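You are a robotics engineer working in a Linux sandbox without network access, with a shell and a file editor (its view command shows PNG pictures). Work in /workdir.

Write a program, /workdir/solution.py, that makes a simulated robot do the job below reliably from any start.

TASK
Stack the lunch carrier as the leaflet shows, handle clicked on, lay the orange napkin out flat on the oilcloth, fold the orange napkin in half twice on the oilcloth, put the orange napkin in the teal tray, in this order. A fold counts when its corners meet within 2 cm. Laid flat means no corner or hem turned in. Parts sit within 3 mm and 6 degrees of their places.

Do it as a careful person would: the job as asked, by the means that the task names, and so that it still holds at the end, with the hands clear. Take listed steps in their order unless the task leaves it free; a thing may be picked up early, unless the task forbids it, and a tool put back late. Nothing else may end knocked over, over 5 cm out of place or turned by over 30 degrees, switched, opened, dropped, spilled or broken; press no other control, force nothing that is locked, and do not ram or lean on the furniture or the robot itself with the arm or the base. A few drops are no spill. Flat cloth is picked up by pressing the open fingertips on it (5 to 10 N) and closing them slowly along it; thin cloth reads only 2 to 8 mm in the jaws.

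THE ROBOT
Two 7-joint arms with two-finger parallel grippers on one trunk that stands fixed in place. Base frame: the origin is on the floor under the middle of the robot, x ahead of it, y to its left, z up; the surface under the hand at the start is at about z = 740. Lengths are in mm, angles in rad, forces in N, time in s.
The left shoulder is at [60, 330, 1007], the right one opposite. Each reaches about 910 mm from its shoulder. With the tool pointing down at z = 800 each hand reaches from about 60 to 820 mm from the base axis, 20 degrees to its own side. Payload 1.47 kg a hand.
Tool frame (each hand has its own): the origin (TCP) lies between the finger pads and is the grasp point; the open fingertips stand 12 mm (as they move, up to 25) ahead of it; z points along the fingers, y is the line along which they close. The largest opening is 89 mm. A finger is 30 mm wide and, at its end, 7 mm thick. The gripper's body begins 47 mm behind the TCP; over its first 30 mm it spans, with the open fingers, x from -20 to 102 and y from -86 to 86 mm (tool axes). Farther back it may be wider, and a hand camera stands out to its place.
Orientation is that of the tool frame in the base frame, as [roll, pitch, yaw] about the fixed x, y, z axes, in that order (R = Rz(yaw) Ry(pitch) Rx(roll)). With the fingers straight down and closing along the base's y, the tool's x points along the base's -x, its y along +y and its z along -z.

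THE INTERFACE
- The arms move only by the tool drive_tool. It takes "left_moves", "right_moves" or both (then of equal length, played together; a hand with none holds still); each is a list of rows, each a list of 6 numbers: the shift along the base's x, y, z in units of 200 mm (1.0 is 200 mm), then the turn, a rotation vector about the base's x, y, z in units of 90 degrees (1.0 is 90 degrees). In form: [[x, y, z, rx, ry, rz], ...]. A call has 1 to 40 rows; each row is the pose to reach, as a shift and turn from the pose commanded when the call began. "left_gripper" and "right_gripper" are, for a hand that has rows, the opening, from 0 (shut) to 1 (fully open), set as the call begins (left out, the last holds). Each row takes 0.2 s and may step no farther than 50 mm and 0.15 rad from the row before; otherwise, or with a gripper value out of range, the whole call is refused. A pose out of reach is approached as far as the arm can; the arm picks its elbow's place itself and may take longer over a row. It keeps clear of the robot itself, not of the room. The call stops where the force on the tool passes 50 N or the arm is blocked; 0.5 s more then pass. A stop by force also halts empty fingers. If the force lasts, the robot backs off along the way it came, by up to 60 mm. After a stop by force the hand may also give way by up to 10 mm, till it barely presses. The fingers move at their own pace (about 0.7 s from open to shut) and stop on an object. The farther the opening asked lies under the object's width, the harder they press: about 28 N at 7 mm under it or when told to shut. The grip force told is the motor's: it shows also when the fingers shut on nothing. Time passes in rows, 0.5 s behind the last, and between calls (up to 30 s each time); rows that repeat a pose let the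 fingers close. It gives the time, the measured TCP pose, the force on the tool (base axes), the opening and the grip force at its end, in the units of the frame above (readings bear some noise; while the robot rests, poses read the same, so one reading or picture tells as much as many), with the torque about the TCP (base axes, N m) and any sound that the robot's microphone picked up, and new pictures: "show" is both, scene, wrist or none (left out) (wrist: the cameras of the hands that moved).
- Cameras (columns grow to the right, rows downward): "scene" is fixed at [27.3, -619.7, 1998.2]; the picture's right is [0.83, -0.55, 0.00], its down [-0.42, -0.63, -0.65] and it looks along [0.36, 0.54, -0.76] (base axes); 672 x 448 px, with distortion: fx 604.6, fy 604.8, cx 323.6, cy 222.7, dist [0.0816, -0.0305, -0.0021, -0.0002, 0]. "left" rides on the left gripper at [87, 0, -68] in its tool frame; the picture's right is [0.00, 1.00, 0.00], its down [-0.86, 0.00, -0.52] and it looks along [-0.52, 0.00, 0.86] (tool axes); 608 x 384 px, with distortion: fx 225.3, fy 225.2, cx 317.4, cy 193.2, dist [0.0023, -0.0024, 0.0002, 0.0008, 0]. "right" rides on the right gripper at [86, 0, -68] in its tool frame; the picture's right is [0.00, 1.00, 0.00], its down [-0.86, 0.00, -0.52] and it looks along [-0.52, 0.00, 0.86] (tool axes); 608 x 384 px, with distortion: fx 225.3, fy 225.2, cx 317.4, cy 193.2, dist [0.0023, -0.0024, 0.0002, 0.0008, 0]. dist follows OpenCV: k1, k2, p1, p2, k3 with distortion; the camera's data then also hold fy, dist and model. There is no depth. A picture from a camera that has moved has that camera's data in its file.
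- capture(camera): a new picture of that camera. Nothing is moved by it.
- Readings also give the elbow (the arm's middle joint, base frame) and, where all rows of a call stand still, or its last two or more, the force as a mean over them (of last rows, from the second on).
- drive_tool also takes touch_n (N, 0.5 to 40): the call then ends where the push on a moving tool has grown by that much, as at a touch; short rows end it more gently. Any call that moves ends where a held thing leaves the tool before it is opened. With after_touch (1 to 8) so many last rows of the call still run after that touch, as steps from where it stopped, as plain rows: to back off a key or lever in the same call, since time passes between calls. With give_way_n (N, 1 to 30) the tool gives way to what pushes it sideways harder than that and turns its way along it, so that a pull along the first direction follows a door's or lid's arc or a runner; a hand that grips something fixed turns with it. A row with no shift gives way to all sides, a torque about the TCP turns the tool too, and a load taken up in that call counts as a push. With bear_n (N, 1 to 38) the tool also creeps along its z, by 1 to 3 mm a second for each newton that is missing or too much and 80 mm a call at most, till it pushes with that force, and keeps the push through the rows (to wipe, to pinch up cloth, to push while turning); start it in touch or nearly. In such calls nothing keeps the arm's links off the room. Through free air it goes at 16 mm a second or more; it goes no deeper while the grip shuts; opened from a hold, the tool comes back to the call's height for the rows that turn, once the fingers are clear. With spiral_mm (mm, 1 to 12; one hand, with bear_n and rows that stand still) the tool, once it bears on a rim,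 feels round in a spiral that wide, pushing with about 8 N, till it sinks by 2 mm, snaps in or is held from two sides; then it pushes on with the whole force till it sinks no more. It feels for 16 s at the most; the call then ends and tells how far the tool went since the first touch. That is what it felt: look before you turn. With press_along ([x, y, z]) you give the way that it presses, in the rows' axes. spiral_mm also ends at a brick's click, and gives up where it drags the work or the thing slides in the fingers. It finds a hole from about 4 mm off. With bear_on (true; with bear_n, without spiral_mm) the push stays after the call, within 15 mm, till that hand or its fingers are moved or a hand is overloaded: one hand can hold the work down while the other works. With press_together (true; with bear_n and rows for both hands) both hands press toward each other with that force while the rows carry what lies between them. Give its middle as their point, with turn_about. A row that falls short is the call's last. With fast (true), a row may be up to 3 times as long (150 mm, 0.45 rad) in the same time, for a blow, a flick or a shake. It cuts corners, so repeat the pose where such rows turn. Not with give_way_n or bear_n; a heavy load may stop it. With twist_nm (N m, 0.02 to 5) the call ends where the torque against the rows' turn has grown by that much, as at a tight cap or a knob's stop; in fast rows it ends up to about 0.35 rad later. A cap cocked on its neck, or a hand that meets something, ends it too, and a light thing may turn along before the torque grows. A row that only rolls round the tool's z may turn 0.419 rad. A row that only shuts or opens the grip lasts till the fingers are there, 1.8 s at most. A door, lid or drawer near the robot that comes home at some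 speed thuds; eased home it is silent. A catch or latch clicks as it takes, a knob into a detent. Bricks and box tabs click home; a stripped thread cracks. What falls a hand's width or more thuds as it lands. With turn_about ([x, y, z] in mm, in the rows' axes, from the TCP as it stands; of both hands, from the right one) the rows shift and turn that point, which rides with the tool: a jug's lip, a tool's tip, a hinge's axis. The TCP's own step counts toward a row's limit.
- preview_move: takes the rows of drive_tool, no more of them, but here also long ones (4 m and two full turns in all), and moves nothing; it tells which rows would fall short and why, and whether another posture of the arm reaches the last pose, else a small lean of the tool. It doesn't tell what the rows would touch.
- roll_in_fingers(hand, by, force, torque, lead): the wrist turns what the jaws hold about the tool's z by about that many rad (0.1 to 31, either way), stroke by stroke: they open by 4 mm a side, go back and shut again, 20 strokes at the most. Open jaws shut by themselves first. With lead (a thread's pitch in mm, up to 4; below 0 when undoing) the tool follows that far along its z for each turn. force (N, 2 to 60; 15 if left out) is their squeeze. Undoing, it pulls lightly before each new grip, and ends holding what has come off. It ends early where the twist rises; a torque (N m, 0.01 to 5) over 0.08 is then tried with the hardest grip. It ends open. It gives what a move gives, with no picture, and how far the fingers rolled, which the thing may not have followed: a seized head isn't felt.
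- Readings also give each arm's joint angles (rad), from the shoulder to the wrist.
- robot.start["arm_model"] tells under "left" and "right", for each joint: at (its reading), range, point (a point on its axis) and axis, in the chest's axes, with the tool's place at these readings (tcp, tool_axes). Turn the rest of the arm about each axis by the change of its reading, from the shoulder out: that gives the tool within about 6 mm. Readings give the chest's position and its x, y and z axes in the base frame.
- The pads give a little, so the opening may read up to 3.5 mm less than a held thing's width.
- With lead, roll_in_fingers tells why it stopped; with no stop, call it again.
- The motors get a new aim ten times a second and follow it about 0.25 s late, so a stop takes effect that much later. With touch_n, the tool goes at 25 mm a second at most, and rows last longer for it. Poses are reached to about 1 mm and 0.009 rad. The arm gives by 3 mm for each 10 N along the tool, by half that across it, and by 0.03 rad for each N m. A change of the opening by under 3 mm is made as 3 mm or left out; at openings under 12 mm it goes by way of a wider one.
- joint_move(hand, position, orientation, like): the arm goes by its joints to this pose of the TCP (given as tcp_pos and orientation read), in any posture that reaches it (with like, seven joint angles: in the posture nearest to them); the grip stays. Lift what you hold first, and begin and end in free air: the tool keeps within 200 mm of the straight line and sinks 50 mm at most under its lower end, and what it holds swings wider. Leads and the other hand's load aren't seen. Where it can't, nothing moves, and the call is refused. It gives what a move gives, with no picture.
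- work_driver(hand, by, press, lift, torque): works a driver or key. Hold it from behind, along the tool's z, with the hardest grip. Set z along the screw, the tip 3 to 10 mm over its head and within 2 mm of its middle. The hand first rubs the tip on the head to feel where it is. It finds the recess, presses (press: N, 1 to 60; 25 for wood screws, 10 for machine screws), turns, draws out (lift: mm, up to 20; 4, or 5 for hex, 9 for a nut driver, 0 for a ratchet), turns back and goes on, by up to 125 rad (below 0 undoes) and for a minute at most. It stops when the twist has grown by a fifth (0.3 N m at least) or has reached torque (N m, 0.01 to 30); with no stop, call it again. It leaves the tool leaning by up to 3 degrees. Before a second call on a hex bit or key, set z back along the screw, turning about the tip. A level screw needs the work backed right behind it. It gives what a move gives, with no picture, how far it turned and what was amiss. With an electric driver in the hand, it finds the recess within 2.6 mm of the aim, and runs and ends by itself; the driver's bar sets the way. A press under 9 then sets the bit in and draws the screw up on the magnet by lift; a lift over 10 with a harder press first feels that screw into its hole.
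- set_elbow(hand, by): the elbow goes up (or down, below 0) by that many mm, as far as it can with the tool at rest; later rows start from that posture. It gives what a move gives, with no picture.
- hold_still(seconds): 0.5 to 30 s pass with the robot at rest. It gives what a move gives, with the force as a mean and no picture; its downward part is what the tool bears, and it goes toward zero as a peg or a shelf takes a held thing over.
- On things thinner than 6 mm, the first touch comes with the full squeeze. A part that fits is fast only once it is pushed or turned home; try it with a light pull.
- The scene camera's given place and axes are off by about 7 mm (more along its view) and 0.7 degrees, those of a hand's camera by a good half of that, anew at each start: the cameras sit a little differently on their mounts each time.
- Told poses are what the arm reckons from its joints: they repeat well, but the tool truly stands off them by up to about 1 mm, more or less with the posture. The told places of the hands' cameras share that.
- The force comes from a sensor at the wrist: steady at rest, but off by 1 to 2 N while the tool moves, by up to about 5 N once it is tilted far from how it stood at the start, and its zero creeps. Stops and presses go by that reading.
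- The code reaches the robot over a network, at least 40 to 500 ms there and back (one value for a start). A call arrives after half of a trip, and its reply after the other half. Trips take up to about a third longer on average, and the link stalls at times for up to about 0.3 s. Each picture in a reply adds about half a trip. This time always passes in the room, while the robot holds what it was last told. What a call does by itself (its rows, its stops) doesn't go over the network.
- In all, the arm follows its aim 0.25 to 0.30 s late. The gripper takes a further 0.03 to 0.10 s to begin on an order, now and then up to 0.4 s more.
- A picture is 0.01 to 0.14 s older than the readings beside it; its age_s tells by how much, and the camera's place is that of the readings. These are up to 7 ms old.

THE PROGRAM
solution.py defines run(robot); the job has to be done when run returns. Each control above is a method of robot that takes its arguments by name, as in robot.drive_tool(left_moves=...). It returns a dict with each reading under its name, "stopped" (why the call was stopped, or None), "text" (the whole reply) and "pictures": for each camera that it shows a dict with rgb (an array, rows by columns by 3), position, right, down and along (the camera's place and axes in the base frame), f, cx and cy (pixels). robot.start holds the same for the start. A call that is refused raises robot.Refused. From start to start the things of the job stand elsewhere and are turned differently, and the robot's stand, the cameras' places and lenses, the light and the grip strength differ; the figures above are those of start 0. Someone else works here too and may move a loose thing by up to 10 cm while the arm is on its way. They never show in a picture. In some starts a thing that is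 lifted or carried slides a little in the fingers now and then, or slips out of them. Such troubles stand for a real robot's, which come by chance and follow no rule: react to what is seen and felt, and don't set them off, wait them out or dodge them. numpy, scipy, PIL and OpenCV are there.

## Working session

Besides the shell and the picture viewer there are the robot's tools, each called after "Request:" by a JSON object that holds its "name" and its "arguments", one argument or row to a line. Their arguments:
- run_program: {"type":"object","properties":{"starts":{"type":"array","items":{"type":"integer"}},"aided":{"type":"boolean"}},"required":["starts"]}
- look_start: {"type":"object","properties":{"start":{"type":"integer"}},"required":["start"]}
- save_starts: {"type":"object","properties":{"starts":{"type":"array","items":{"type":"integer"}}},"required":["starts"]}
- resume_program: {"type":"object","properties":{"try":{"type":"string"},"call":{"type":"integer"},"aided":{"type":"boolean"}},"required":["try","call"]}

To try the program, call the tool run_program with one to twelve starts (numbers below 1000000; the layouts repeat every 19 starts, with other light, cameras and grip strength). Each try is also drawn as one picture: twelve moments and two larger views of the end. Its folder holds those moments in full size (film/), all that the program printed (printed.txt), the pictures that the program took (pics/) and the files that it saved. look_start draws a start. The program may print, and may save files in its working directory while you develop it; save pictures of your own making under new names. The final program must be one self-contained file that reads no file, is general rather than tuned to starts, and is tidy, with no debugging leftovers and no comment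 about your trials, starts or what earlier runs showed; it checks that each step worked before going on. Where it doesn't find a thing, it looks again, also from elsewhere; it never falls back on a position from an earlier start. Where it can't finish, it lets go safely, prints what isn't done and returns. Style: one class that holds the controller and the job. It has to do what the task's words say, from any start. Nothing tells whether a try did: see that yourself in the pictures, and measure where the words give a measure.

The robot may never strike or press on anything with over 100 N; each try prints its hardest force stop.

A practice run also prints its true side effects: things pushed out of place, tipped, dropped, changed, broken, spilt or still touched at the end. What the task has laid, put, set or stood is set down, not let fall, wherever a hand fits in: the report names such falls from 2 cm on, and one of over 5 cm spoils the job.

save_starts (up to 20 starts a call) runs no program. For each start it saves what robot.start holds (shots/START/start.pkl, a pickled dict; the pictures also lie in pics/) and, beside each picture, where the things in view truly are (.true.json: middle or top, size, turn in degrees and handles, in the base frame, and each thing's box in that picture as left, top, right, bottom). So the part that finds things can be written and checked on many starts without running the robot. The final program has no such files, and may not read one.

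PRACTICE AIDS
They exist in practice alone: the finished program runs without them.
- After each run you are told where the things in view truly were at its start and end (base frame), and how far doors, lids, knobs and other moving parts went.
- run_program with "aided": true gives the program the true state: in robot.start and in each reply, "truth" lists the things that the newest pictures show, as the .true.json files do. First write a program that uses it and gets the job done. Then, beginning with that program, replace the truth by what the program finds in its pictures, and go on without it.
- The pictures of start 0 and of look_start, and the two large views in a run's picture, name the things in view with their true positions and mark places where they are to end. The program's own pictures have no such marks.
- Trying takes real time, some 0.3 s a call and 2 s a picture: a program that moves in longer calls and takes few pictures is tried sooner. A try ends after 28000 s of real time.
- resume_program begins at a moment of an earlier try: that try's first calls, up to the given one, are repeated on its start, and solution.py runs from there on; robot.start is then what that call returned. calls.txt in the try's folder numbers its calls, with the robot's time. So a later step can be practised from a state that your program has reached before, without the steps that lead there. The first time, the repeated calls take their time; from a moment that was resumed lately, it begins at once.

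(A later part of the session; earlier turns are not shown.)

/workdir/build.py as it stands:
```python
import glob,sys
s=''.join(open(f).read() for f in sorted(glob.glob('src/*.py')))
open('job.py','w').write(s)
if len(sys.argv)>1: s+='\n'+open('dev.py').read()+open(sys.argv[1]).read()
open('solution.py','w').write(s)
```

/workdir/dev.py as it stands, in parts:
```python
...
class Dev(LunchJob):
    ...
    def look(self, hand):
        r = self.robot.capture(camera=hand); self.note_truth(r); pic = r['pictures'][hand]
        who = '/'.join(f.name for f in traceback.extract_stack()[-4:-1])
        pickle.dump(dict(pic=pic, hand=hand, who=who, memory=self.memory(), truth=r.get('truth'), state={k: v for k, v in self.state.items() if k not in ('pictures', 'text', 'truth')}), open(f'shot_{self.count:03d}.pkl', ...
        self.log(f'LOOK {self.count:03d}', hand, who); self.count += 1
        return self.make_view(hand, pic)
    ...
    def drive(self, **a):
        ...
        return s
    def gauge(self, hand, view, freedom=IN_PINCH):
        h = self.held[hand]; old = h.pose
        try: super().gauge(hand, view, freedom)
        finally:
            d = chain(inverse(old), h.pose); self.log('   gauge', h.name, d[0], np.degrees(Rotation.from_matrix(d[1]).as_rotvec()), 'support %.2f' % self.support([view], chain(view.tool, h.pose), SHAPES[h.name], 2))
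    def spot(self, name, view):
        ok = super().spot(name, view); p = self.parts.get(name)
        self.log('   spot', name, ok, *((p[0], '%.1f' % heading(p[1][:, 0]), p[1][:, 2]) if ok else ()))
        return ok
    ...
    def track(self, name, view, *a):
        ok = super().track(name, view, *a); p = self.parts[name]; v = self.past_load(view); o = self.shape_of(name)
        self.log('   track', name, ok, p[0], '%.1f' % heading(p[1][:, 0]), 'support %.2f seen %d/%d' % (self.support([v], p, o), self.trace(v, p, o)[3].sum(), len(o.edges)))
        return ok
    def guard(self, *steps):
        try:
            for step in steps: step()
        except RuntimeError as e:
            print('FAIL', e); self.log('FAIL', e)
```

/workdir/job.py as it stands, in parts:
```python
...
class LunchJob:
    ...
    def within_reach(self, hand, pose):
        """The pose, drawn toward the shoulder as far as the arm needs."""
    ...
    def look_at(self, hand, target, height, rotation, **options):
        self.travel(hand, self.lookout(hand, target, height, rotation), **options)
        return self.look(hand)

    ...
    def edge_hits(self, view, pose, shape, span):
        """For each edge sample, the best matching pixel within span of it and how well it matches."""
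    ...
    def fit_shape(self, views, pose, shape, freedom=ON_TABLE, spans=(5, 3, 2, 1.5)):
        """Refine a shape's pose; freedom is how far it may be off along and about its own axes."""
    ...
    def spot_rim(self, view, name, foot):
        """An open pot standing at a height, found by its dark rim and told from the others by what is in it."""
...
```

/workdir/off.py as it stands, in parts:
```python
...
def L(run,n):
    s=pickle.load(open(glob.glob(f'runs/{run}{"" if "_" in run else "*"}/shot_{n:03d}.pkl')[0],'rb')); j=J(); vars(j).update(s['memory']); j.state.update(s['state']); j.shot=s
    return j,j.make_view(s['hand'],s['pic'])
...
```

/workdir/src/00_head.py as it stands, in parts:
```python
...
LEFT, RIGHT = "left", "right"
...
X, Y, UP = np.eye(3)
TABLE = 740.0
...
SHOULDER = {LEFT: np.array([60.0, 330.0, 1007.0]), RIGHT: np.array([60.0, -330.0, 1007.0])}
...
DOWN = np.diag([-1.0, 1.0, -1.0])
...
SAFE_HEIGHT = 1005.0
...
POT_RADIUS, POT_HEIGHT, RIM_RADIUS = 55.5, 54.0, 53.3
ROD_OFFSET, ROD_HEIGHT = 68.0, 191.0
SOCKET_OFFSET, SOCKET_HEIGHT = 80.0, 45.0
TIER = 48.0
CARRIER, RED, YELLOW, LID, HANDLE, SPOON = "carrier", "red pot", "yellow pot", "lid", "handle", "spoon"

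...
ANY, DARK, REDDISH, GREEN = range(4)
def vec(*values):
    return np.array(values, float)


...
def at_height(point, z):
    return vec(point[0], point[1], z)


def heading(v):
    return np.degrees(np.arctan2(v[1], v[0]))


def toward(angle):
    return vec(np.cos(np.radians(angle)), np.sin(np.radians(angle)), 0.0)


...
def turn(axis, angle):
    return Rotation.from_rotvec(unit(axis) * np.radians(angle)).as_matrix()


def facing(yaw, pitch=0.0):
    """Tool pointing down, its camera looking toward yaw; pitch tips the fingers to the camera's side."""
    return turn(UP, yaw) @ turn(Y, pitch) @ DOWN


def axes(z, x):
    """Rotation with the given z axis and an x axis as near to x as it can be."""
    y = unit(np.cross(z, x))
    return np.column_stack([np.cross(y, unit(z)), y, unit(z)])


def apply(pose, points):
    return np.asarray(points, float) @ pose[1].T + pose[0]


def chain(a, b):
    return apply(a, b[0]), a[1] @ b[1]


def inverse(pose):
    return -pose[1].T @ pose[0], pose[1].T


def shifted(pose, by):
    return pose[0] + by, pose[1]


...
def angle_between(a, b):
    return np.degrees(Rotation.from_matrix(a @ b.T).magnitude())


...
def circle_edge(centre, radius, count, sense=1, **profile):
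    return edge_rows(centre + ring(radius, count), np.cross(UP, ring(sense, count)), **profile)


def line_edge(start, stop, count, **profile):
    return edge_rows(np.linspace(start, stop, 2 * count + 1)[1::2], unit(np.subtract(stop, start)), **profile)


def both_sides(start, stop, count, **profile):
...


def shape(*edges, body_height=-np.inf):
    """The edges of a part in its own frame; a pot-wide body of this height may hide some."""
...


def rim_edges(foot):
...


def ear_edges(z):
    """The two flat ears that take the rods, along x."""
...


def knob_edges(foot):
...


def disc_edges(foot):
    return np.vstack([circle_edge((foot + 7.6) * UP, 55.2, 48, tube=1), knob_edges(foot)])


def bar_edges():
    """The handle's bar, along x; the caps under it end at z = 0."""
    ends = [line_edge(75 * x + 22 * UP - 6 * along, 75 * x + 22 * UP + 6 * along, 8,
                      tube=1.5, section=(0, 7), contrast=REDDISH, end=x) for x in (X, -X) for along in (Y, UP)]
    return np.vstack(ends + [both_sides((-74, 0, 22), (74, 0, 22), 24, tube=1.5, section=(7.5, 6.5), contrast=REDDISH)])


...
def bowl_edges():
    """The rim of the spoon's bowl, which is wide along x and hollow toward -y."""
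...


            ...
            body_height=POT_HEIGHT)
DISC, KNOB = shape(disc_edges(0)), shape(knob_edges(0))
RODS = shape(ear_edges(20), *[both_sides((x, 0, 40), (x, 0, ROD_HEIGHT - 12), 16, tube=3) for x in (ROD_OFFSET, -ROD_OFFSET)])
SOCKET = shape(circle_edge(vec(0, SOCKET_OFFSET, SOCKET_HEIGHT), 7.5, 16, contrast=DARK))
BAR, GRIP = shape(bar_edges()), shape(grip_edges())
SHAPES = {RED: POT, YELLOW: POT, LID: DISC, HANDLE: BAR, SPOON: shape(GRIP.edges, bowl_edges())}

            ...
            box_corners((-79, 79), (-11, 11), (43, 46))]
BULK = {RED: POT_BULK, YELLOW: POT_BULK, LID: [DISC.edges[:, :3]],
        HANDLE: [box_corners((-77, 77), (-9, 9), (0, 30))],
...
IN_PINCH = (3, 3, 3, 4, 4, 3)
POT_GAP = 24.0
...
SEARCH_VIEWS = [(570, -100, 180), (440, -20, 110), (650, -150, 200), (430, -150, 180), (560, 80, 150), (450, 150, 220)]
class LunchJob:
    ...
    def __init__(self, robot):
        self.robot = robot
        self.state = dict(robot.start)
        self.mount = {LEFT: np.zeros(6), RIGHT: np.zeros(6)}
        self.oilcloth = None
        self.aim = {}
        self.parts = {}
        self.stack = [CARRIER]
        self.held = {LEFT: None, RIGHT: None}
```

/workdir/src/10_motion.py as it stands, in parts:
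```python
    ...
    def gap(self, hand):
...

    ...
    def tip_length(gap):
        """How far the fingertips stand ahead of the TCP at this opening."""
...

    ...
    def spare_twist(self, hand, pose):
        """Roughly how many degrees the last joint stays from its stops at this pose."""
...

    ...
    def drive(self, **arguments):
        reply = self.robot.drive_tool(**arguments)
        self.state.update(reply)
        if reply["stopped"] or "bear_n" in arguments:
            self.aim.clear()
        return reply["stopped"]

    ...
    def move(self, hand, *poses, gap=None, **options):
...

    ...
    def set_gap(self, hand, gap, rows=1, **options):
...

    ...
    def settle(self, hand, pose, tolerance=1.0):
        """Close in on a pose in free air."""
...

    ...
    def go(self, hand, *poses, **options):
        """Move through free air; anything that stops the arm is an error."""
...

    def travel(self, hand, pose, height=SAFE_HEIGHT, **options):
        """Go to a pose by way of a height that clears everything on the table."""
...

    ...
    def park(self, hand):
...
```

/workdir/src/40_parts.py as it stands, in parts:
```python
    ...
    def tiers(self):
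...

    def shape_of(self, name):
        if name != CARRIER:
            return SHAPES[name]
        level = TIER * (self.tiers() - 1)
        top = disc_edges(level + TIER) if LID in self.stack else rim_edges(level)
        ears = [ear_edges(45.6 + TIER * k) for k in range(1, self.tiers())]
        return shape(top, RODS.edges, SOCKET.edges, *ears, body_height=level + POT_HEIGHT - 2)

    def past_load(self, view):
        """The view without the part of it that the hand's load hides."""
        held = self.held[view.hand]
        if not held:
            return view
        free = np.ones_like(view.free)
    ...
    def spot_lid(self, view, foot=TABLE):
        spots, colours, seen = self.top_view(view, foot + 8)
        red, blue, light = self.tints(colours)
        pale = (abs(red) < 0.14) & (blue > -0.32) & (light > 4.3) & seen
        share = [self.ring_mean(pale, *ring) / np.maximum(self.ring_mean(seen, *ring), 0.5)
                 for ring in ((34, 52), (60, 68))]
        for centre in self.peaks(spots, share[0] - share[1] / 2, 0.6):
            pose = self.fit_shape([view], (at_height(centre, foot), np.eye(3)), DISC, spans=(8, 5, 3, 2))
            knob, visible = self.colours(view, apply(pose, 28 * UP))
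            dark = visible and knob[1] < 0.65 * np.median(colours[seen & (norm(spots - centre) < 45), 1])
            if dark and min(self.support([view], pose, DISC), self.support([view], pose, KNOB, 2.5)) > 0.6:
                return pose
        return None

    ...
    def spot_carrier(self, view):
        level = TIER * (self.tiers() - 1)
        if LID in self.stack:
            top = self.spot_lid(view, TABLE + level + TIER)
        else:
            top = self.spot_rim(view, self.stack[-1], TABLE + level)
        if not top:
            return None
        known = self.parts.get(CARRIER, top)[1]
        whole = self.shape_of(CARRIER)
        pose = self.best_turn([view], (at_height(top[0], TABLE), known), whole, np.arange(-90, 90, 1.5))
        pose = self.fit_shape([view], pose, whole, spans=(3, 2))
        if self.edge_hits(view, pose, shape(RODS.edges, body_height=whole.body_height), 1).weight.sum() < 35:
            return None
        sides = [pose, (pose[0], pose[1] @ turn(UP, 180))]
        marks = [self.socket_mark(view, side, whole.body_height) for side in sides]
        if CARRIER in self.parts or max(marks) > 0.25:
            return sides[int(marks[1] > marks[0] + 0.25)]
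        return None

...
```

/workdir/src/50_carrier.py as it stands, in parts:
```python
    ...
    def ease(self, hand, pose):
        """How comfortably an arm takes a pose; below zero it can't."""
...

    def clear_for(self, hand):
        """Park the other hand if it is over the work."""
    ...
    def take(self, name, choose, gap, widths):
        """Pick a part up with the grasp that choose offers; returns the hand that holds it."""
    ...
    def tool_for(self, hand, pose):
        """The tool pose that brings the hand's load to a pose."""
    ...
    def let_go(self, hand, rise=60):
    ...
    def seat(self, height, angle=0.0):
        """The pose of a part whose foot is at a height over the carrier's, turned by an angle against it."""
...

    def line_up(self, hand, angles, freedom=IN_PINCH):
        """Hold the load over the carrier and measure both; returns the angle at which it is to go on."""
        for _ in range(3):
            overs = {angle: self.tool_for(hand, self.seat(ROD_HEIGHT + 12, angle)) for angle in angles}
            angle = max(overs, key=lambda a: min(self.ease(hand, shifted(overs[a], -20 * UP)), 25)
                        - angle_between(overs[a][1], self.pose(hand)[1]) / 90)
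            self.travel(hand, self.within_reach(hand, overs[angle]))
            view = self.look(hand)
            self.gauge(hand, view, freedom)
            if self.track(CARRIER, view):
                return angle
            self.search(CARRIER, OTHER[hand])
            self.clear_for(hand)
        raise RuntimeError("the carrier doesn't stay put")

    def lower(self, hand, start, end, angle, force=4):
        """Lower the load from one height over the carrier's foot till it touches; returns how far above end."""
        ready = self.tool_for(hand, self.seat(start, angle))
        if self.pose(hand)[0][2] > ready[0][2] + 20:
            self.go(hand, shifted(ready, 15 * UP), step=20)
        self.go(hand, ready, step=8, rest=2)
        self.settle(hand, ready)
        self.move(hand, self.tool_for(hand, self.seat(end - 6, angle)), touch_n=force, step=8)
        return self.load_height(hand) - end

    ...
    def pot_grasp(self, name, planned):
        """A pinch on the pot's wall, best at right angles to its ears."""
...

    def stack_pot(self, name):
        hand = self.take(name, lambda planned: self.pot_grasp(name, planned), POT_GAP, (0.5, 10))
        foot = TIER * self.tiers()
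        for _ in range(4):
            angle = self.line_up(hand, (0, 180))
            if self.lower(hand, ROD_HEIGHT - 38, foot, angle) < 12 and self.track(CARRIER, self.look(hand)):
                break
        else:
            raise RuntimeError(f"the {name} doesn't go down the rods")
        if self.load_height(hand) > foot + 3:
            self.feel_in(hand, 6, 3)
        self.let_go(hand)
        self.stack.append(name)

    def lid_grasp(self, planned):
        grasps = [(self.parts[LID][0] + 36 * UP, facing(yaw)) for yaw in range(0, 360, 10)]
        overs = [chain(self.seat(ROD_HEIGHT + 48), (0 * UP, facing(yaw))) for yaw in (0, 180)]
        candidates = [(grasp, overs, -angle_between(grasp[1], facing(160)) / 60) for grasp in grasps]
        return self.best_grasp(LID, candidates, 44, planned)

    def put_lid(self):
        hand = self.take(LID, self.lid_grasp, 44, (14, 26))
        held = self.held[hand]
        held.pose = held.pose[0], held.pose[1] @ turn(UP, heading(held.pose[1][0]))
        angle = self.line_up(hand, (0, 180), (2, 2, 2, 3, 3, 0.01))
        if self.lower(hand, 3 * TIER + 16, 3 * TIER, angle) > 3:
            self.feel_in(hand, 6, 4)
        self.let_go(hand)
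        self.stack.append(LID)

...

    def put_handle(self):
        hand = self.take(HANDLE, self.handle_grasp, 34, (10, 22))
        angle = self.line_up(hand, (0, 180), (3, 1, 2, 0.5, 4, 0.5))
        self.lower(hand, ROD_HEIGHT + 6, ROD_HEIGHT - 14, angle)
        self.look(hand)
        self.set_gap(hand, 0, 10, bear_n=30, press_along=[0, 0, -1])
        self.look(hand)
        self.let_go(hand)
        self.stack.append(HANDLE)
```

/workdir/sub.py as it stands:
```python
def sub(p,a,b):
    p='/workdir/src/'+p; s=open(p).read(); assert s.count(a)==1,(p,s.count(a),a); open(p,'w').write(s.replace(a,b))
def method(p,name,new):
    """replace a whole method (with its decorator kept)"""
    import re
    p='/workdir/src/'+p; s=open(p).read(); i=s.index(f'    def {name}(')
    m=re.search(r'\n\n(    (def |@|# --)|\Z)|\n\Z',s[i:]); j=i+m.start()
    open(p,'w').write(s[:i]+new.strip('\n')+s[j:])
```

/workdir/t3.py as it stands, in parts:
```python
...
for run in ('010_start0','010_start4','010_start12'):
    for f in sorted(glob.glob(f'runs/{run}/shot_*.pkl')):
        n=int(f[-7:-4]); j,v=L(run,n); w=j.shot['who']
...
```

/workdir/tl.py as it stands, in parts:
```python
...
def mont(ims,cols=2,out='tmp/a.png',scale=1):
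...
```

```bash
cd /workdir && cat > t1.py <<'E'
from sub import *
H='00_head.py'
sub(H,'''TIER = 48.0
''','''TIER, HANDLE_FOOT, SPOON_FOOT = 48.0, 177.0, 4.0
''')
sub(H,'''    return np.vstack([circle_edge((foot + 7.6) * UP, 55.2, 48, tube=1), knob_edges(foot)])


def bar_edges():
    """The handle's bar, along x; the caps under it end at z = 0."""
    ends = [line_edge(75 * x + 22 * UP - 6 * along, 75 * x + 22 * UP + 6 * along, 8,
                      tube=1.5, section=(0, 7), contrast=REDDISH, end=x) for x in (X, -X) for along in (Y, UP)]
    return np.vstack(ends + [both_sides((-74, 0, 22), (74, 0, 22), 24, tube=1.5, section=(7.5, 6.5), contrast=REDDISH)])
''','''    return circle_edge((foot + 7.6) * UP, 55.2, 48, tube=1)


def bar_edges(foot):
    """The handle's bar, along x; the caps under it end at its foot."""
    middle, profile = (foot + 22) * UP, dict(tube=1.5, contrast=REDDISH)
    ends = [line_edge(middle + 75 * x - 6 * along, middle + 75 * x + 6 * along, 8, section=(0, 7), end=x, **profile)
            for x in (X, -X) for along in (Y, UP)]
    return np.vstack(ends + [both_sides(middle - 74 * X, middle + 74 * X, 24, section=(7.5, 6.5), **profile)])
''')
sub(H,"DISC, KNOB = shape(disc_edges(0)), shape(knob_edges(0))","DISC, KNOB = shape(disc_edges(0)), shape(knob_edges(0))")
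sub(H,"shape(bar_edges())","shape(bar_edges(0))")
sub(H,"LID: DISC, HANDLE: BAR, SPOON: shape(GRIP.edges, bowl_edges())}","LID: shape(DISC.edges, KNOB.edges), HANDLE: BAR,\n          SPOON: shape(GRIP.edges, bowl_edges())}")
sub(H,"LID: [DISC.edges[:, :3]],","LID: [SHAPES[LID].edges[:, :3]],")
sub(H,'''        self.held = {LEFT: None, RIGHT: None}
''','''        self.held = {LEFT: None, RIGHT: None}
        self.clicked = False
''')
sub('10_motion.py','''        self.state.update(reply)
''','''        self.state.update(reply)
        self.sound = str(reply.get("heard", ""))
''')
sub(H,'''        self.aim = {}
''','''        self.sound = ""
        self.aim = {}
''')
P='40_parts.py'
method(P,'shape_of','''
    def shape_of(self, name):
        if name != CARRIER:
            return SHAPES[name]
        level = TIER * (self.tiers() - 1)
        edges = [RODS.edges, SOCKET.edges] + [ear_edges(45.6 + TIER * k) for k in range(1, self.tiers())]
        if LID not in self.stack:
            edges += [rim_edges(level)]
        else:
            edges += [disc_edges(level + TIER),
                      bar_edges(HANDLE_FOOT) if HANDLE in self.stack else knob_edges(level + TIER)]
        return shape(*edges, body_height=level + POT_HEIGHT - 2)
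''')
sub(P,'''            pose = self.fit_shape([view], (at_height(centre, foot), np.eye(3)), DISC, spans=(8, 5, 3, 2))
''','''            outline = DISC if HANDLE in self.stack else SHAPES[LID]
            pose = self.fit_shape([view], (at_height(centre, foot), np.eye(3)), outline, spans=(8, 5, 3, 2))
''')
sub(P,'''            if dark and min(self.support([view], pose, DISC), self.support([view], pose, KNOB, 2.5)) > 0.6:
                return pose
''','''            knobbed = HANDLE in self.stack or dark and self.support([view], pose, KNOB, 2.5) > 0.6
            if knobbed and self.support([view], pose, outline) > 0.6:
                return pose
''')
sub(P,'''        if self.edge_hits(view, pose, shape(RODS.edges, body_height=whole.body_height), 1).weight.sum() < 35:
            return None
''','''        mark = bar_edges(HANDLE_FOOT) if HANDLE in self.stack else RODS.edges
        if self.edge_hits(view, pose, shape(mark, body_height=whole.body_height), 1).weight.sum() < 35:
            return None
''')
method(P,'search','''
    def glance(self, name, hand, places):
        """Look for a part at each (x, y, yaw of the camera) till it is found; returns whether it was."""
        self.clear_for(hand)
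        return any(self.spot(name, self.look_at(hand, vec(x, y, TABLE), 1040, facing(yaw, 20), gap=0))
                   for x, y, yaw in places)

    def around(self, name):
        """Places to look at so that a part shows beside the fingers, from several sides."""
        return [(*(self.parts[name][0] + 60 * toward(yaw))[:2], yaw) for yaw in (180, 120, 240)]

    def search(self, name, hand=RIGHT):
        """Look for a part where it was last seen, then all over the table."""
        if not self.glance(name, hand, (self.around(name) if name in self.parts else []) + SEARCH_VIEWS):
            raise RuntimeError(f"the {name} wasn't found")
''')
C='50_carrier.py'
method(C,'gauge','''
    def gauge(self, hand, views, freedom=IN_PINCH):
        """Measure how the hand's load sits in the fingers."""
        held = self.held[hand]
        outline, best = SHAPES[held.name], (0, None)
        for spans in ((4, 3, 2), (8, 5, 3, 2), (20, 14, 9, 5, 3, 2)):
            pose = self.fit_shape(views, chain(self.pose(hand), held.pose), outline, freedom, spans)
            support = self.support(views, pose, outline, 1.5)
            if support > best[0] + 0.05:
                best = support, pose
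        if best[0] < 0.5:
            raise RuntimeError(f"the {held.name} isn't in the fingers as it should be")
        held.pose = chain(inverse(self.pose(hand)), best[1])
''')
sub(C,"self.gauge(hand, view, freedom)","self.gauge(hand, [view], freedom)")
method(C,'lower','''
    def lower(self, hand, start, end):
        """Lower the load from one pose toward another till it touches; returns how far above that it is then."""
        ready = self.tool_for(hand, start)
        if self.pose(hand)[0][2] > ready[0][2] + 20:
            self.go(hand, shifted(ready, 15 * UP), step=20)
        self.go(hand, ready, step=8, rest=2)
        self.settle(hand, ready)
        self.move(hand, self.tool_for(hand, shifted(end, -6 * UP)), touch_n=4, step=8)
        return self.height_over(hand, end)
''')
method(C,'load_height','''
    def height_over(self, hand, pose):
        return chain(self.pose(hand), self.held[hand].pose)[0][2] - pose[0][2]
''')
method(C,'feel_in','''
    def feel_in(self, hand, radius):
        """Let the load, which rests on a rim, feel its way down."""
        self.drive(**{hand + "_moves": [[0.0] * 6] * 2}, bear_n=6, spiral_mm=radius, press_along=[0, 0, -1])

    def put_on(self, hand, start, foot, freedom=IN_PINCH):
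        """Lower the load onto the carrier from one height of its foot to another, and let go there."""
        for _ in range(4):
            angle = self.line_up(hand, freedom)
            end = self.seat(foot, angle)
            if 3 < self.lower(hand, self.seat(start, angle), end) < 15:
                self.feel_in(hand, 3)
            if abs(self.height_over(hand, end)) <= 3:
                return self.let_go(hand)
        raise RuntimeError(f"the {self.held[hand].name} doesn't go down onto the carrier")
''')
sub(C,"def line_up(self, hand, angles, freedom=IN_PINCH):","def line_up(self, hand, freedom):")
sub(C,"for angle in angles}","for angle in (0, 180)}")
method(C,'stack_pot','''
    def put_pot(self, name):
        hand = self.take(name, lambda planned: self.pot_grasp(name, planned), POT_GAP, (0.5, 10))
        self.put_on(hand, ROD_HEIGHT - 38, TIER * self.tiers())
''')
sub(C,"self.parts[LID][0] + 36 * UP","self.parts[LID][0] + 38.5 * UP")
method(C,'put_lid','''
    def put_lid(self):
        hand = self.take(LID, self.lid_grasp, 44, (14, 26))
        held = self.held[hand]
        held.pose = held.pose[0], held.pose[1] @ turn(UP, heading(held.pose[1][0]))
        self.put_on(hand, 3 * TIER + 16, 3 * TIER, (2, 2, 2, 3, 3, 0.01))
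''')
method(C,'put_handle','''
    def put_handle(self):
        hand = self.take(HANDLE, self.handle_grasp, 30, (10, 22))
        self.put_on(hand, ROD_HEIGHT + 6, HANDLE_FOOT + 2, (3, 1, 2, 0.5, 4, 0.5))

    def click_handle(self):
        """Press on the handle with the shut fingers till its catch is heard."""
        for offset in (0, 45, -45, 0):
            options = [(hand, chain(self.seat(HANDLE_FOOT + 30 + self.tip_length(0), angle), (offset * X, DOWN)))
                       for hand in OTHER for angle in (0, 180)]
            hand, top = max(options, key=lambda option: min(self.ease(*option), 20) + (option[0] == RIGHT)
                            - angle_between(option[1][1], self.pose(option[0])[1]) / 360)
            self.clear_for(hand)
            self.travel(hand, shifted(top, 15 * UP), gap=0)
            if not self.move(hand, shifted(top, -4 * UP), touch_n=5, step=5):
                raise RuntimeError("the handle isn't where it was seen")
            self.set_gap(hand, 0, 12, bear_n=36, press_along=[0, 0, -1])
            self.clicked = "snap" in self.sound or "click" in self.sound
            self.go(hand, shifted(top, 30 * UP), step=15)
            if self.clicked:
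                return
        raise RuntimeError("the handle doesn't click")

    def spoon_grasp(self, planned):
        """A pinch on the grip with the camera toward the bowl, leaning a little toward the carrier's free side."""
        pose = self.parts[SPOON]
        along = pose[1][:, 2]
        lean = 6 * np.sign(np.cross(UP, self.parts[CARRIER][0] - pose[0]) @ along)
        rotation = turn(along, lean) @ facing(heading(along) + 180)
        return RIGHT, (apply(pose, 40 * UP) - 21.5 * rotation[:, 2], rotation)

    def hand_over_spoon(self):
        """The right hand stands the spoon upright in the air, and the left one takes it by the bowl."""
        self.travel(RIGHT, (vec(480, 60, SAFE_HEIGHT + 10), facing(270, 90)), SAFE_HEIGHT + 10)
        self.gauge(RIGHT, [self.look(RIGHT)], (3, 3, 3, 4, 4, 0.01))
        spoon = chain(self.pose(RIGHT), self.held[RIGHT].pose)
        spoon = spoon[0], axes(spoon[1][:, 2], X)
        local = max(((145 * UP, facing(yaw)) for yaw in (180, 0)), key=lambda local: min(
            self.spare_twist(LEFT, chain(pose, local)) for pose in (spoon, self.spoon_seat(0))))
        grasp = chain(spoon, local)
        self.travel(LEFT, shifted(grasp, 50 * UP), grasp[0][2] + 50, gap=40)
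        self.go(LEFT, grasp, touch_n=4, rest=1)
        self.set_gap(LEFT, 0, 2)
        if self.gap(LEFT) < 0.5:
            raise RuntimeError("the left hand missed the spoon")
        self.held[LEFT] = SimpleNamespace(name=SPOON, pose=inverse(local), origin=self.held[RIGHT].origin, gap=18)
        self.set_gap(RIGHT, 50, 2)
        self.held[RIGHT] = None
        self.go(RIGHT, shifted(self.pose(RIGHT), -90 * Y - 60 * UP), rest=2)
        self.gauge(LEFT, [self.look(LEFT), self.look(RIGHT)], (25, 25, 5, 12, 12, 0.01))

    def spoon_seat(self, rise):
        return chain(self.parts[CARRIER], (vec(0, SOCKET_OFFSET, SPOON_FOOT + rise), np.eye(3)))

    def put_spoon(self):
        self.take(SPOON, self.spoon_grasp, 20, (6, 14))
        self.hand_over_spoon()
        self.park(RIGHT)
        for _ in range(4):
            over = self.tool_for(LEFT, self.spoon_seat(SOCKET_HEIGHT + 15))
            along = self.parts[CARRIER][1][:, 0]
            beside = shifted(over, 130 * along * np.sign(along @ (SHOULDER[LEFT] - over[0])))
            self.travel(LEFT, shifted(beside, 160 * UP), over[0][2] + 160)
            if not self.track(CARRIER, self.look(LEFT), 0.45):
                self.park(LEFT)
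                self.search(CARRIER)
                self.park(RIGHT)
                continue
            self.go(LEFT, beside, over, step=30, rest=2)
            view = self.look(LEFT)
            self.gauge(LEFT, [view], (8, 1, 1, 0.4, 3, 0.01))
            self.track(CARRIER, view, 0.45)
            if self.lower(LEFT, self.spoon_seat(SOCKET_HEIGHT + 3), self.spoon_seat(0)) > 20:
                self.feel_in(LEFT, 5)
            if abs(self.height_over(LEFT, self.spoon_seat(0))) < 8:
                return self.let_go(LEFT)
            self.go(LEFT, over, beside, step=30)
        raise RuntimeError("the spoon doesn't go into its socket")

    def sits(self, name):
        """Look whether a part is in its place on the carrier, and note it if so."""
        self.stack.append(name)
        if not self.glance(CARRIER, RIGHT, self.around(CARRIER)):
            self.stack.pop()
        return name in self.stack
''')
E
python t1.py && python - <<'E'
import re
s=open('/workdir/dev.py').read()
s=s.replace("def gauge(self, hand, view, freedom=IN_PINCH):","def gauge(self, hand, views, freedom=IN_PINCH):").replace("super().gauge(hand, view, freedom)","super().gauge(hand, views, freedom)").replace("self.support([view], chain(view.tool, h.pose), SHAPES[h.name], 2)","self.support(views, chain(self.pose(hand), h.pose), SHAPES[h.name], 2)")
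open('/workdir/dev.py','w').write(s)
E
cat > exp.py <<'E'
def run(robot):
    j=Dev(robot)
    def chk(n):
        if not j.sits(n): raise RuntimeError('not sitting '+n)
    j.guard(j.calibrate,*[lambda n=n:j.search(n) for n in (CARRIER,YELLOW,RED)],lambda:j.put_pot(RED),lambda:chk(RED),lambda:j.put_pot(YELLOW),lambda:chk(YELLOW),j.put_lid,lambda:chk(LID),j.put_handle,lambda:chk(HANDLE),j.click_handle,j.put_spoon,lambda:chk(SPOON))
    print(j.stack, j.clicked)
E
python build.py exp.py && python -c "import solution"
```

```text
(no output)
```

```bash
cd /workdir && cat > t1.py <<'E'
from sub import *
C='50_carrier.py'
method(C,'let_go','''
    def let_go(self, hand):
        """Open the fingers and draw them back off the load."""
        self.set_gap(hand, self.held[hand].gap, 2)
        self.held[hand] = None
        pose = self.pose(hand)
        self.go(hand, *(self.within_reach(hand, shifted(pose, -back * pose[1][:, 2])) for back in (20, 40, 60)))
''')
E
python t1.py; python build.py exp.py
```

```text
(no output)
```

Request:
{"name": "run_program", "arguments": {
  "starts": [0,9,12,8,13,4]
}}

```text
start 0: the program ran to its end; ended at 120 s after 59 calls; force stops 0; side effects: none; picture: runs/011_start0/film.png
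truly, at the start (base frame, mm): lunch carrier middle [547.0, 21.0, 835.0], turned -1.0 degrees; red lunch pot middle [388.0, -11.0, 767.0], turned -90.0 degrees; yellow lunch pot middle [702.0, -30.0, 767.0], turned -90.0 degrees; carrier lid middle [474.0, -176.0, 754.0], turned -88.0 degrees; lunch spoon middle [685.0, -219.0, 746.0], turned 101.0 degrees; carrier handle middle [666.0, -143.0, 755.0], turned -5.0 degrees; orange napkin middle [507.0, 633.0, 763.0], its own corners [[549.0, 615.0, 741.0], [503.0, 523.0, 741.0], [532.0, 637.0, 816.0], [439.0, 764.0, 764.0]], 21% lying open; oilcloth top [540.0, 270.0, 740.0], turned -90.0 degrees; lunch tray top [690.0, 590.0, 744.0], turned -90.0 degrees; white stave middle [568.0, -473.0, 814.0], turned -90.0 degrees; blue stave middle [568.0, -395.0, 814.0], turned -90.0 degrees; red stave middle [614.0, -473.0, 814.0], turned -90.0 degrees; white stave middle [614.0, -395.0, 814.0], turned -90.0 degrees; red stave middle [568.0, -317.0, 814.0], turned -90.0 degrees; tension hoop middle [444.0, -384.0, 748.0], turned -60.0 degrees; blue stave middle [614.0, -317.0, 814.0], turned -90.0 degrees
truly, at the end (base frame, mm): lunch carrier middle [547.0, 21.0, 835.0], turned -1.0 degrees; red lunch pot middle [548.0, 38.0, 815.0], turned -1.0 degrees; yellow lunch pot middle [548.0, 38.0, 863.0], turned -1.0 degrees; carrier lid middle [474.0, -176.0, 754.0], turned -88.0 degrees; lunch spoon middle [685.0, -219.0, 746.0], turned 101.0 degrees; carrier handle middle [666.0, -143.0, 755.0], turned -5.0 degrees; orange napkin middle [507.0, 633.0, 763.0], its own corners [[549.0, 615.0, 741.0], [503.0, 523.0, 741.0], [532.0, 637.0, 816.0], [439.0, 764.0, 764.0]], 21% lying open; oilcloth top [540.0, 270.0, 740.0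], turned -90.0 degrees; lunch tray top [690.0, 590.0, 744.0], turned -90.0 degrees; red stave middle [568.0, -317.0, 814.0], turned -90.0 degrees; blue stave middle [614.0, -317.0, 814.0], turned -90.0 degrees; teal tray middle [690.0, 590.0, 755.0], turned -90.0 degrees; white stave middle [660.0, -317.0, 814.0], turned -90.0 degrees; leaflet middle [895.0, -141.0, 873.0], turned -91.0 degrees
FAIL not sitting yellow pot
['carrier', 'red pot'] False

start 9: the program ran to its end; ended at 120 s after 59 calls; force stops 0; side effects: none; picture: runs/011_start9/film.png
truly, at the start (base frame, mm): lunch carrier middle [548.0, 49.0, 835.0], turned -85.0 degrees; red lunch pot middle [372.0, 70.0, 767.0], turned -89.0 degrees; yellow lunch pot middle [702.0, 20.0, 767.0], turned -90.0 degrees; carrier lid middle [461.0, -113.0, 754.0], turned -85.0 degrees; lunch spoon middle [637.0, -163.0, 746.0], turned 90.0 degrees; carrier handle middle [638.0, -110.0, 749.0], turned 2.0 degrees; orange napkin middle [473.0, 607.0, 763.0], its own corners [[509.0, 612.0, 741.0], [501.0, 501.0, 741.0], [527.0, 526.0, 750.0], [441.0, 727.0, 741.0]], 20% lying open; oilcloth top [540.0, 320.0, 740.0], turned -90.0 degrees; lunch tray top [690.0, 640.0, 744.0], turned -90.0 degrees; white stave middle [568.0, -423.0, 814.0], turned -90.0 degrees; red stave middle [614.0, -423.0, 814.0], turned -90.0 degrees; blue stave middle [660.0, -423.0, 814.0], turned -90.0 degrees; blue stave middle [568.0, -345.0, 814.0], turned -90.0 degrees; white stave middle [614.0, -345.0, 814.0], turned -90.0 degrees; red stave middle [660.0, -345.0, 814.0], turned -90.0 degrees; red stave middle [568.0, -267.0, 814.0], turned -90.0 degrees
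truly, at the end (base frame, mm): lunch carrier middle [548.0, 49.0, 835.0], turned -85.0 degrees; red lunch pot middle [564.0, 51.0, 815.0], turned -85.0 degrees; yellow lunch pot middle [565.0, 50.0, 863.0], turned -85.0 degrees; carrier lid middle [461.0, -113.0, 754.0], turned -85.0 degrees; lunch spoon middle [637.0, -163.0, 746.0], turned 90.0 degrees; carrier handle middle [638.0, -110.0, 749.0], turned 2.0 degrees; orange napkin middle [473.0, 607.0, 763.0], its own corners [[509.0, 612.0, 741.0], [501.0, 501.0, 741.0], [527.0, 526.0, 750.0], [441.0, 727.0, 741.0]], 20% lying open; oilcloth top [540.0, 320.0, 740.0], turned -90.0 degrees; lunch tray top [690.0, 640.0, 744.0], turned -90.0 degrees; red stave middle [568.0, -267.0, 814.0], turned -90.0 degrees; blue stave middle [614.0, -267.0, 814.0], turned -90.0 degrees; white stave middle [660.0, -267.0, 814.0], turned -90.0 degrees; teal tray middle [690.0, 640.0, 755.0], turned -90.0 degrees; blue stave middle [568.0, -345.0, 814.0], turned -90.0 degrees; white stave middle [614.0, -345.0, 814.0], turned -90.0 degrees; leaflet middle [905.0, -101.0, 873.0], turned -95.0 degrees
FAIL not sitting yellow pot
['carrier', 'red pot'] False

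start 12: the program ran to its end; ended at 152 s after 65 calls; force stops 0; side effects: none; picture: runs/011_start12/film.png
truly, at the start (base frame, mm): lunch carrier middle [551.0, 23.0, 835.0], turned 91.0 degrees; red lunch pot middle [391.0, 30.0, 767.0], turned -99.0 degrees; yellow lunch pot middle [702.0, 20.0, 767.0], turned -90.0 degrees; carrier lid middle [470.0, -132.0, 754.0], turned -90.0 degrees; lunch spoon middle [699.0, -185.0, 746.0], turned 99.0 degrees; carrier handle middle [621.0, -107.0, 749.0], turned -9.0 degrees; orange napkin middle [457.0, 603.0, 759.0], its own corners [[503.0, 614.0, 741.0], [500.0, 485.0, 741.0], [505.0, 627.0, 769.0], [373.0, 722.0, 754.0]], 21% lying open; oilcloth top [540.0, 320.0, 740.0], turned -90.0 degrees; lunch tray top [690.0, 640.0, 744.0], turned -90.0 degrees; red stave middle [568.0, -267.0, 814.0], turned -90.0 degrees; blue stave middle [614.0, -267.0, 814.0], turned -90.0 degrees; white stave middle [660.0, -267.0, 814.0], turned -90.0 degrees
truly, at the end (base frame, mm): lunch carrier middle [550.0, 23.0, 835.0], turned 91.0 degrees; red lunch pot middle [533.0, 22.0, 815.0], turned -89.0 degrees; yellow lunch pot middle [532.0, 22.0, 863.0], turned -89.0 degrees; carrier lid middle [470.0, -132.0, 754.0], turned -90.0 degrees; lunch spoon middle [699.0, -185.0, 746.0], turned 99.0 degrees; carrier handle middle [621.0, -107.0, 749.0], turned -9.0 degrees; orange napkin middle [457.0, 603.0, 759.0], its own corners [[503.0, 614.0, 741.0], [500.0, 485.0, 741.0], [505.0, 627.0, 769.0], [373.0, 722.0, 754.0]], 21% lying open; oilcloth top [540.0, 320.0, 740.0], turned -90.0 degrees; lunch tray top [690.0, 640.0, 744.0], turned -90.0 degrees; red stave middle [568.0, -267.0, 814.0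], turned -90.0 degrees; blue stave middle [614.0, -267.0, 814.0], turned -90.0 degrees; white stave middle [660.0, -267.0, 814.0], turned -90.0 degrees; blue stave middle [568.0, -345.0, 814.0], turned -90.0 degrees; white stave middle [614.0, -345.0, 814.0], turned -90.0 degrees; teal tray middle [690.0, 640.0, 755.0], turned -90.0 degrees; red stave middle [660.0, -345.0, 814.0], turned -90.0 degrees
FAIL not sitting yellow pot
['carrier', 'red pot'] False

start 8: the program ran to its end; ended at 124 s after 65 calls; force stops 0; side effects: none; picture: runs/011_start8/film.png
truly, at the start (base frame, mm): lunch carrier middle [598.0, -80.0, 835.0], turned -90.0 degrees; red lunch pot middle [438.0, -41.0, 767.0], turned -100.0 degrees; yellow lunch pot middle [746.0, -82.0, 767.0], turned -87.0 degrees; carrier lid middle [520.0, -232.0, 754.0], turned -90.0 degrees; lunch spoon middle [756.0, -267.0, 746.0], turned 91.0 degrees; carrier handle middle [741.0, -201.0, 755.0], turned 4.0 degrees; orange napkin middle [519.0, 525.0, 762.0], its own corners [[570.0, 533.0, 740.0], [561.0, 433.0, 741.0], [574.0, 520.0, 788.0], [448.0, 609.0, 754.0]], 18% lying open; oilcloth top [590.0, 220.0, 740.0], turned -90.0 degrees; lunch tray top [740.0, 540.0, 744.0], turned -90.0 degrees; white stave middle [618.0, -523.0, 814.0], turned -90.0 degrees; blue stave middle [618.0, -445.0, 814.0], turned -90.0 degrees; tension hoop middle [494.0, -433.0, 748.0], turned -60.0 degrees; red stave middle [618.0, -367.0, 814.0], turned -90.0 degrees; red stave middle [664.0, -523.0, 814.0], turned -90.0 degrees; white stave middle [664.0, -445.0, 814.0], turned -90.0 degrees; blue stave middle [664.0, -367.0, 814.0], turned -90.0 degrees
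truly, at the end (base frame, mm): lunch carrier middle [598.0, -80.0, 835.0], turned -90.0 degrees; red lunch pot middle [614.0, -79.0, 815.0], turned -90.0 degrees; yellow lunch pot middle [616.0, -80.0, 863.0], turned -90.0 degrees; carrier lid middle [520.0, -232.0, 754.0], turned -90.0 degrees; lunch spoon middle [756.0, -267.0, 746.0], turned 91.0 degrees; carrier handle middle [741.0, -201.0, 755.0], turned 4.0 degrees; orange napkin middle [519.0, 525.0, 762.0], its own corners [[570.0, 533.0, 740.0], [561.0, 433.0, 741.0], [574.0, 520.0, 788.0], [448.0, 609.0, 754.0]], 18% lying open; oilcloth top [590.0, 220.0, 740.0], turned -90.0 degrees; lunch tray top [740.0, 540.0, 744.0], turned -90.0 degrees; red stave middle [618.0, -367.0, 814.0], turned -90.0 degrees; blue stave middle [664.0, -367.0, 814.0], turned -90.0 degrees; white stave middle [710.0, -367.0, 814.0], turned -90.0 degrees; white stave middle [664.0, -445.0, 814.0], turned -90.0 degrees; red stave middle [710.0, -445.0, 814.0], turned -90.0 degrees; teal tray middle [740.0, 540.0, 755.0], turned -90.0 degrees; leaflet middle [975.0, -189.0, 873.0], turned -84.0 degrees
FAIL not sitting yellow pot
['carrier', 'red pot'] False

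start 13: the program ran to its end; ended at 146 s after 65 calls; force stops 0; side effects: none; picture: runs/011_start13/film.png
truly, at the start (base frame, mm): lunch carrier middle [549.0, 4.0, 835.0], turned -94.0 degrees; red lunch pot middle [385.0, -23.0, 767.0], turned -93.0 degrees; yellow lunch pot middle [701.0, -44.0, 767.0], turned -90.0 degrees; carrier lid middle [470.0, -182.0, 754.0], turned -90.0 degrees; lunch spoon middle [637.0, -213.0, 746.0], turned 90.0 degrees; carrier handle middle [658.0, -164.0, 749.0], turned -175.0 degrees; orange napkin middle [442.0, 609.0, 764.0], its own corners [[485.0, 614.0, 740.0], [445.0, 507.0, 741.0], [464.0, 603.0, 799.0], [395.0, 708.0, 743.0]], 19% lying open; oilcloth top [540.0, 270.0, 740.0], turned -90.0 degrees; lunch tray top [690.0, 590.0, 744.0], turned -90.0 degrees; teal tray middle [690.0, 590.0, 755.0], turned -90.0 degrees
truly, at the end (base frame, mm): lunch carrier middle [549.0, 4.0, 835.0], turned -93.0 degrees; red lunch pot middle [564.0, 4.0, 815.0], turned -93.0 degrees; yellow lunch pot middle [565.0, 3.0, 863.0], turned -94.0 degrees; carrier lid middle [470.0, -182.0, 754.0], turned -90.0 degrees; lunch spoon middle [637.0, -213.0, 746.0], turned 90.0 degrees; carrier handle middle [658.0, -164.0, 749.0], turned -175.0 degrees; orange napkin middle [442.0, 609.0, 764.0], its own corners [[485.0, 614.0, 740.0], [445.0, 507.0, 741.0], [464.0, 603.0, 799.0], [395.0, 708.0, 743.0]], 19% lying open; oilcloth top [540.0, 270.0, 740.0], turned -90.0 degrees; lunch tray top [690.0, 590.0, 744.0], turned -90.0 degrees; red stave middle [568.0, -317.0, 814.0], turned -90.0 degrees; blue stave middle [614.0, -317.0, 814.0], turned -90.0 degrees; white stave middle [660.0, -317.0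, 814.0], turned -90.0 degrees; leaflet middle [877.0, -130.0, 873.0], turned -92.0 degrees; teal tray middle [690.0, 590.0, 755.0], turned -90.0 degrees; blue stave middle [568.0, -395.0, 814.0], turned -90.0 degrees; white stave middle [614.0, -395.0, 814.0], turned -90.0 degrees
FAIL not sitting yellow pot
['carrier', 'red pot'] False

start 4: the program ran to its end; ended at 128 s after 65 calls; force stops 0; side effects: none; picture: runs/011_start4/film.png
truly, at the start (base frame, mm): lunch carrier middle [547.0, 31.0, 835.0], turned -96.0 degrees; red lunch pot middle [376.0, 29.0, 767.0], turned -92.0 degrees; yellow lunch pot middle [702.0, 20.0, 767.0], turned -90.0 degrees; carrier lid middle [470.0, -132.0, 754.0], turned -90.0 degrees; lunch spoon middle [673.0, -181.0, 746.0], turned 102.0 degrees; carrier handle middle [659.0, -102.0, 755.0], turned 8.0 degrees; orange napkin middle [486.0, 619.0, 764.0], its own corners [[518.0, 609.0, 741.0], [483.0, 515.0, 741.0], [524.0, 585.0, 763.0], [422.0, 743.0, 743.0]], 20% lying open; oilcloth top [540.0, 320.0, 740.0], turned -90.0 degrees; lunch tray top [690.0, 640.0, 744.0], turned -90.0 degrees; white stave middle [568.0, -423.0, 814.0], turned -90.0 degrees; blue stave middle [568.0, -345.0, 814.0], turned -90.0 degrees; red stave middle [614.0, -423.0, 814.0], turned -90.0 degrees; white stave middle [614.0, -345.0, 814.0], turned -90.0 degrees; red stave middle [568.0, -267.0, 814.0], turned -90.0 degrees; blue stave middle [660.0, -423.0, 814.0], turned -90.0 degrees; tension hoop middle [444.0, -333.0, 748.0], turned -60.0 degrees
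truly, at the end (base frame, mm): lunch carrier middle [546.0, 31.0, 835.0], turned -97.0 degrees; red lunch pot middle [563.0, 31.0, 815.0], turned -97.0 degrees; yellow lunch pot middle [564.0, 30.0, 863.0], turned -97.0 degrees; carrier lid middle [470.0, -132.0, 754.0], turned -90.0 degrees; lunch spoon middle [673.0, -181.0, 746.0], turned 102.0 degrees; carrier handle middle [659.0, -102.0, 755.0], turned 8.0 degrees; orange napkin middle [486.0, 619.0, 764.0], its own corners [[518.0, 609.0, 741.0], [483.0, 515.0, 741.0], [524.0, 585.0, 763.0], [422.0, 743.0, 743.0]], 20% lying open; oilcloth top [540.0, 320.0, 740.0], turned -90.0 degrees; lunch tray top [690.0, 640.0, 744.0], turned -90.0 degrees; red stave middle [568.0, -267.0, 814.0], turned -90.0 degrees; blue stave middle [614.0, -267.0, 814.0], turned -90.0 degrees; white stave middle [660.0, -267.0, 814.0], turned -90.0 degrees; white stave middle [614.0, -345.0, 814.0], turned -90.0 degrees; teal tray middle [690.0, 640.0, 755.0], turned -90.0 degrees; red stave middle [660.0, -345.0, 814.0], turned -90.0 degrees; leaflet middle [903.0, -110.0, 873.0], turned -97.0 degrees
FAIL not sitting yellow pot
['carrier', 'red pot'] False
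```

```bash
cd /workdir && ./lg 011_start4 100 | tail -12 | cut -c1-120; cat > t1.py <<'E'
from off import *
ims=[]
for run in ('011_start4','011_start0'):
    n=len(glob.glob(f'runs/{run}/shot_*'))
    for k in (n-3,n-2,n-1):
        j,v=L(run,k); p=j.parts[CARRIER]; sh=j.shape_of(CARRIER)
        top=j.spot_rim(v,YELLOW,TABLE+96)
        print(run,k,top and top[0],j.support([v],p,sh),j.edge_hits(v,p,shape(RODS.edges,body_height=sh.body_height),1).weight.sum())
        ims.append(over(j,v,p,sh,half=110,k=2))
mont(ims,3)
E
python t1.py
```

```text
[113] let_go/set_gap r 2 [518.7 1.3 895. ] F [-0.4 -0.4 -0.1] gap 24.0
[114] put_on/let_go r 3 [517.8 0.8 954.6] F [-0.3 -0.5 -0.4] gap 24.0
[118] look_at/travel r 15 [522.9 30.3 1039.8] F [-0.1 -0.3 0. ] gap 0.0
[118] LOOK 016 right glance/<genexpr>/look_at
[118] spot carrier False
[122] look_at/travel r 13 [542.4 65.4 1039. ] F [-0.2 -0.5 0.1] gap 0.0
[122] LOOK 017 right glance/<genexpr>/look_at
[122] spot carrier False
[127] look_at/travel r 23 [542.7 -4.1 1039.6] F [-0.3 -0.2 -0.1] gap 0.0
[127] LOOK 018 right glance/<genexpr>/look_at
[127] spot carrier False
[127] FAIL not sitting yellow pot
011_start4 16 [564.26  29.76 836.03] 0.6968076423024446 24.240356
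011_start4 17 [564.26  29.94 836.03] 0.6610376458418997 29.796944
011_start4 18 [564.37  29.43 836.03] 0.572313873856156 16.081886
011_start0 15 [547.59  37.31 836.  ] 0.722871238306949 8.062943
011_start0 16 [547.5   36.94 836.03] 0.7567656684842744 24.057467
011_start0 17 [547.29  37.68 836.03] 0.7694682368525753 19.96283
```

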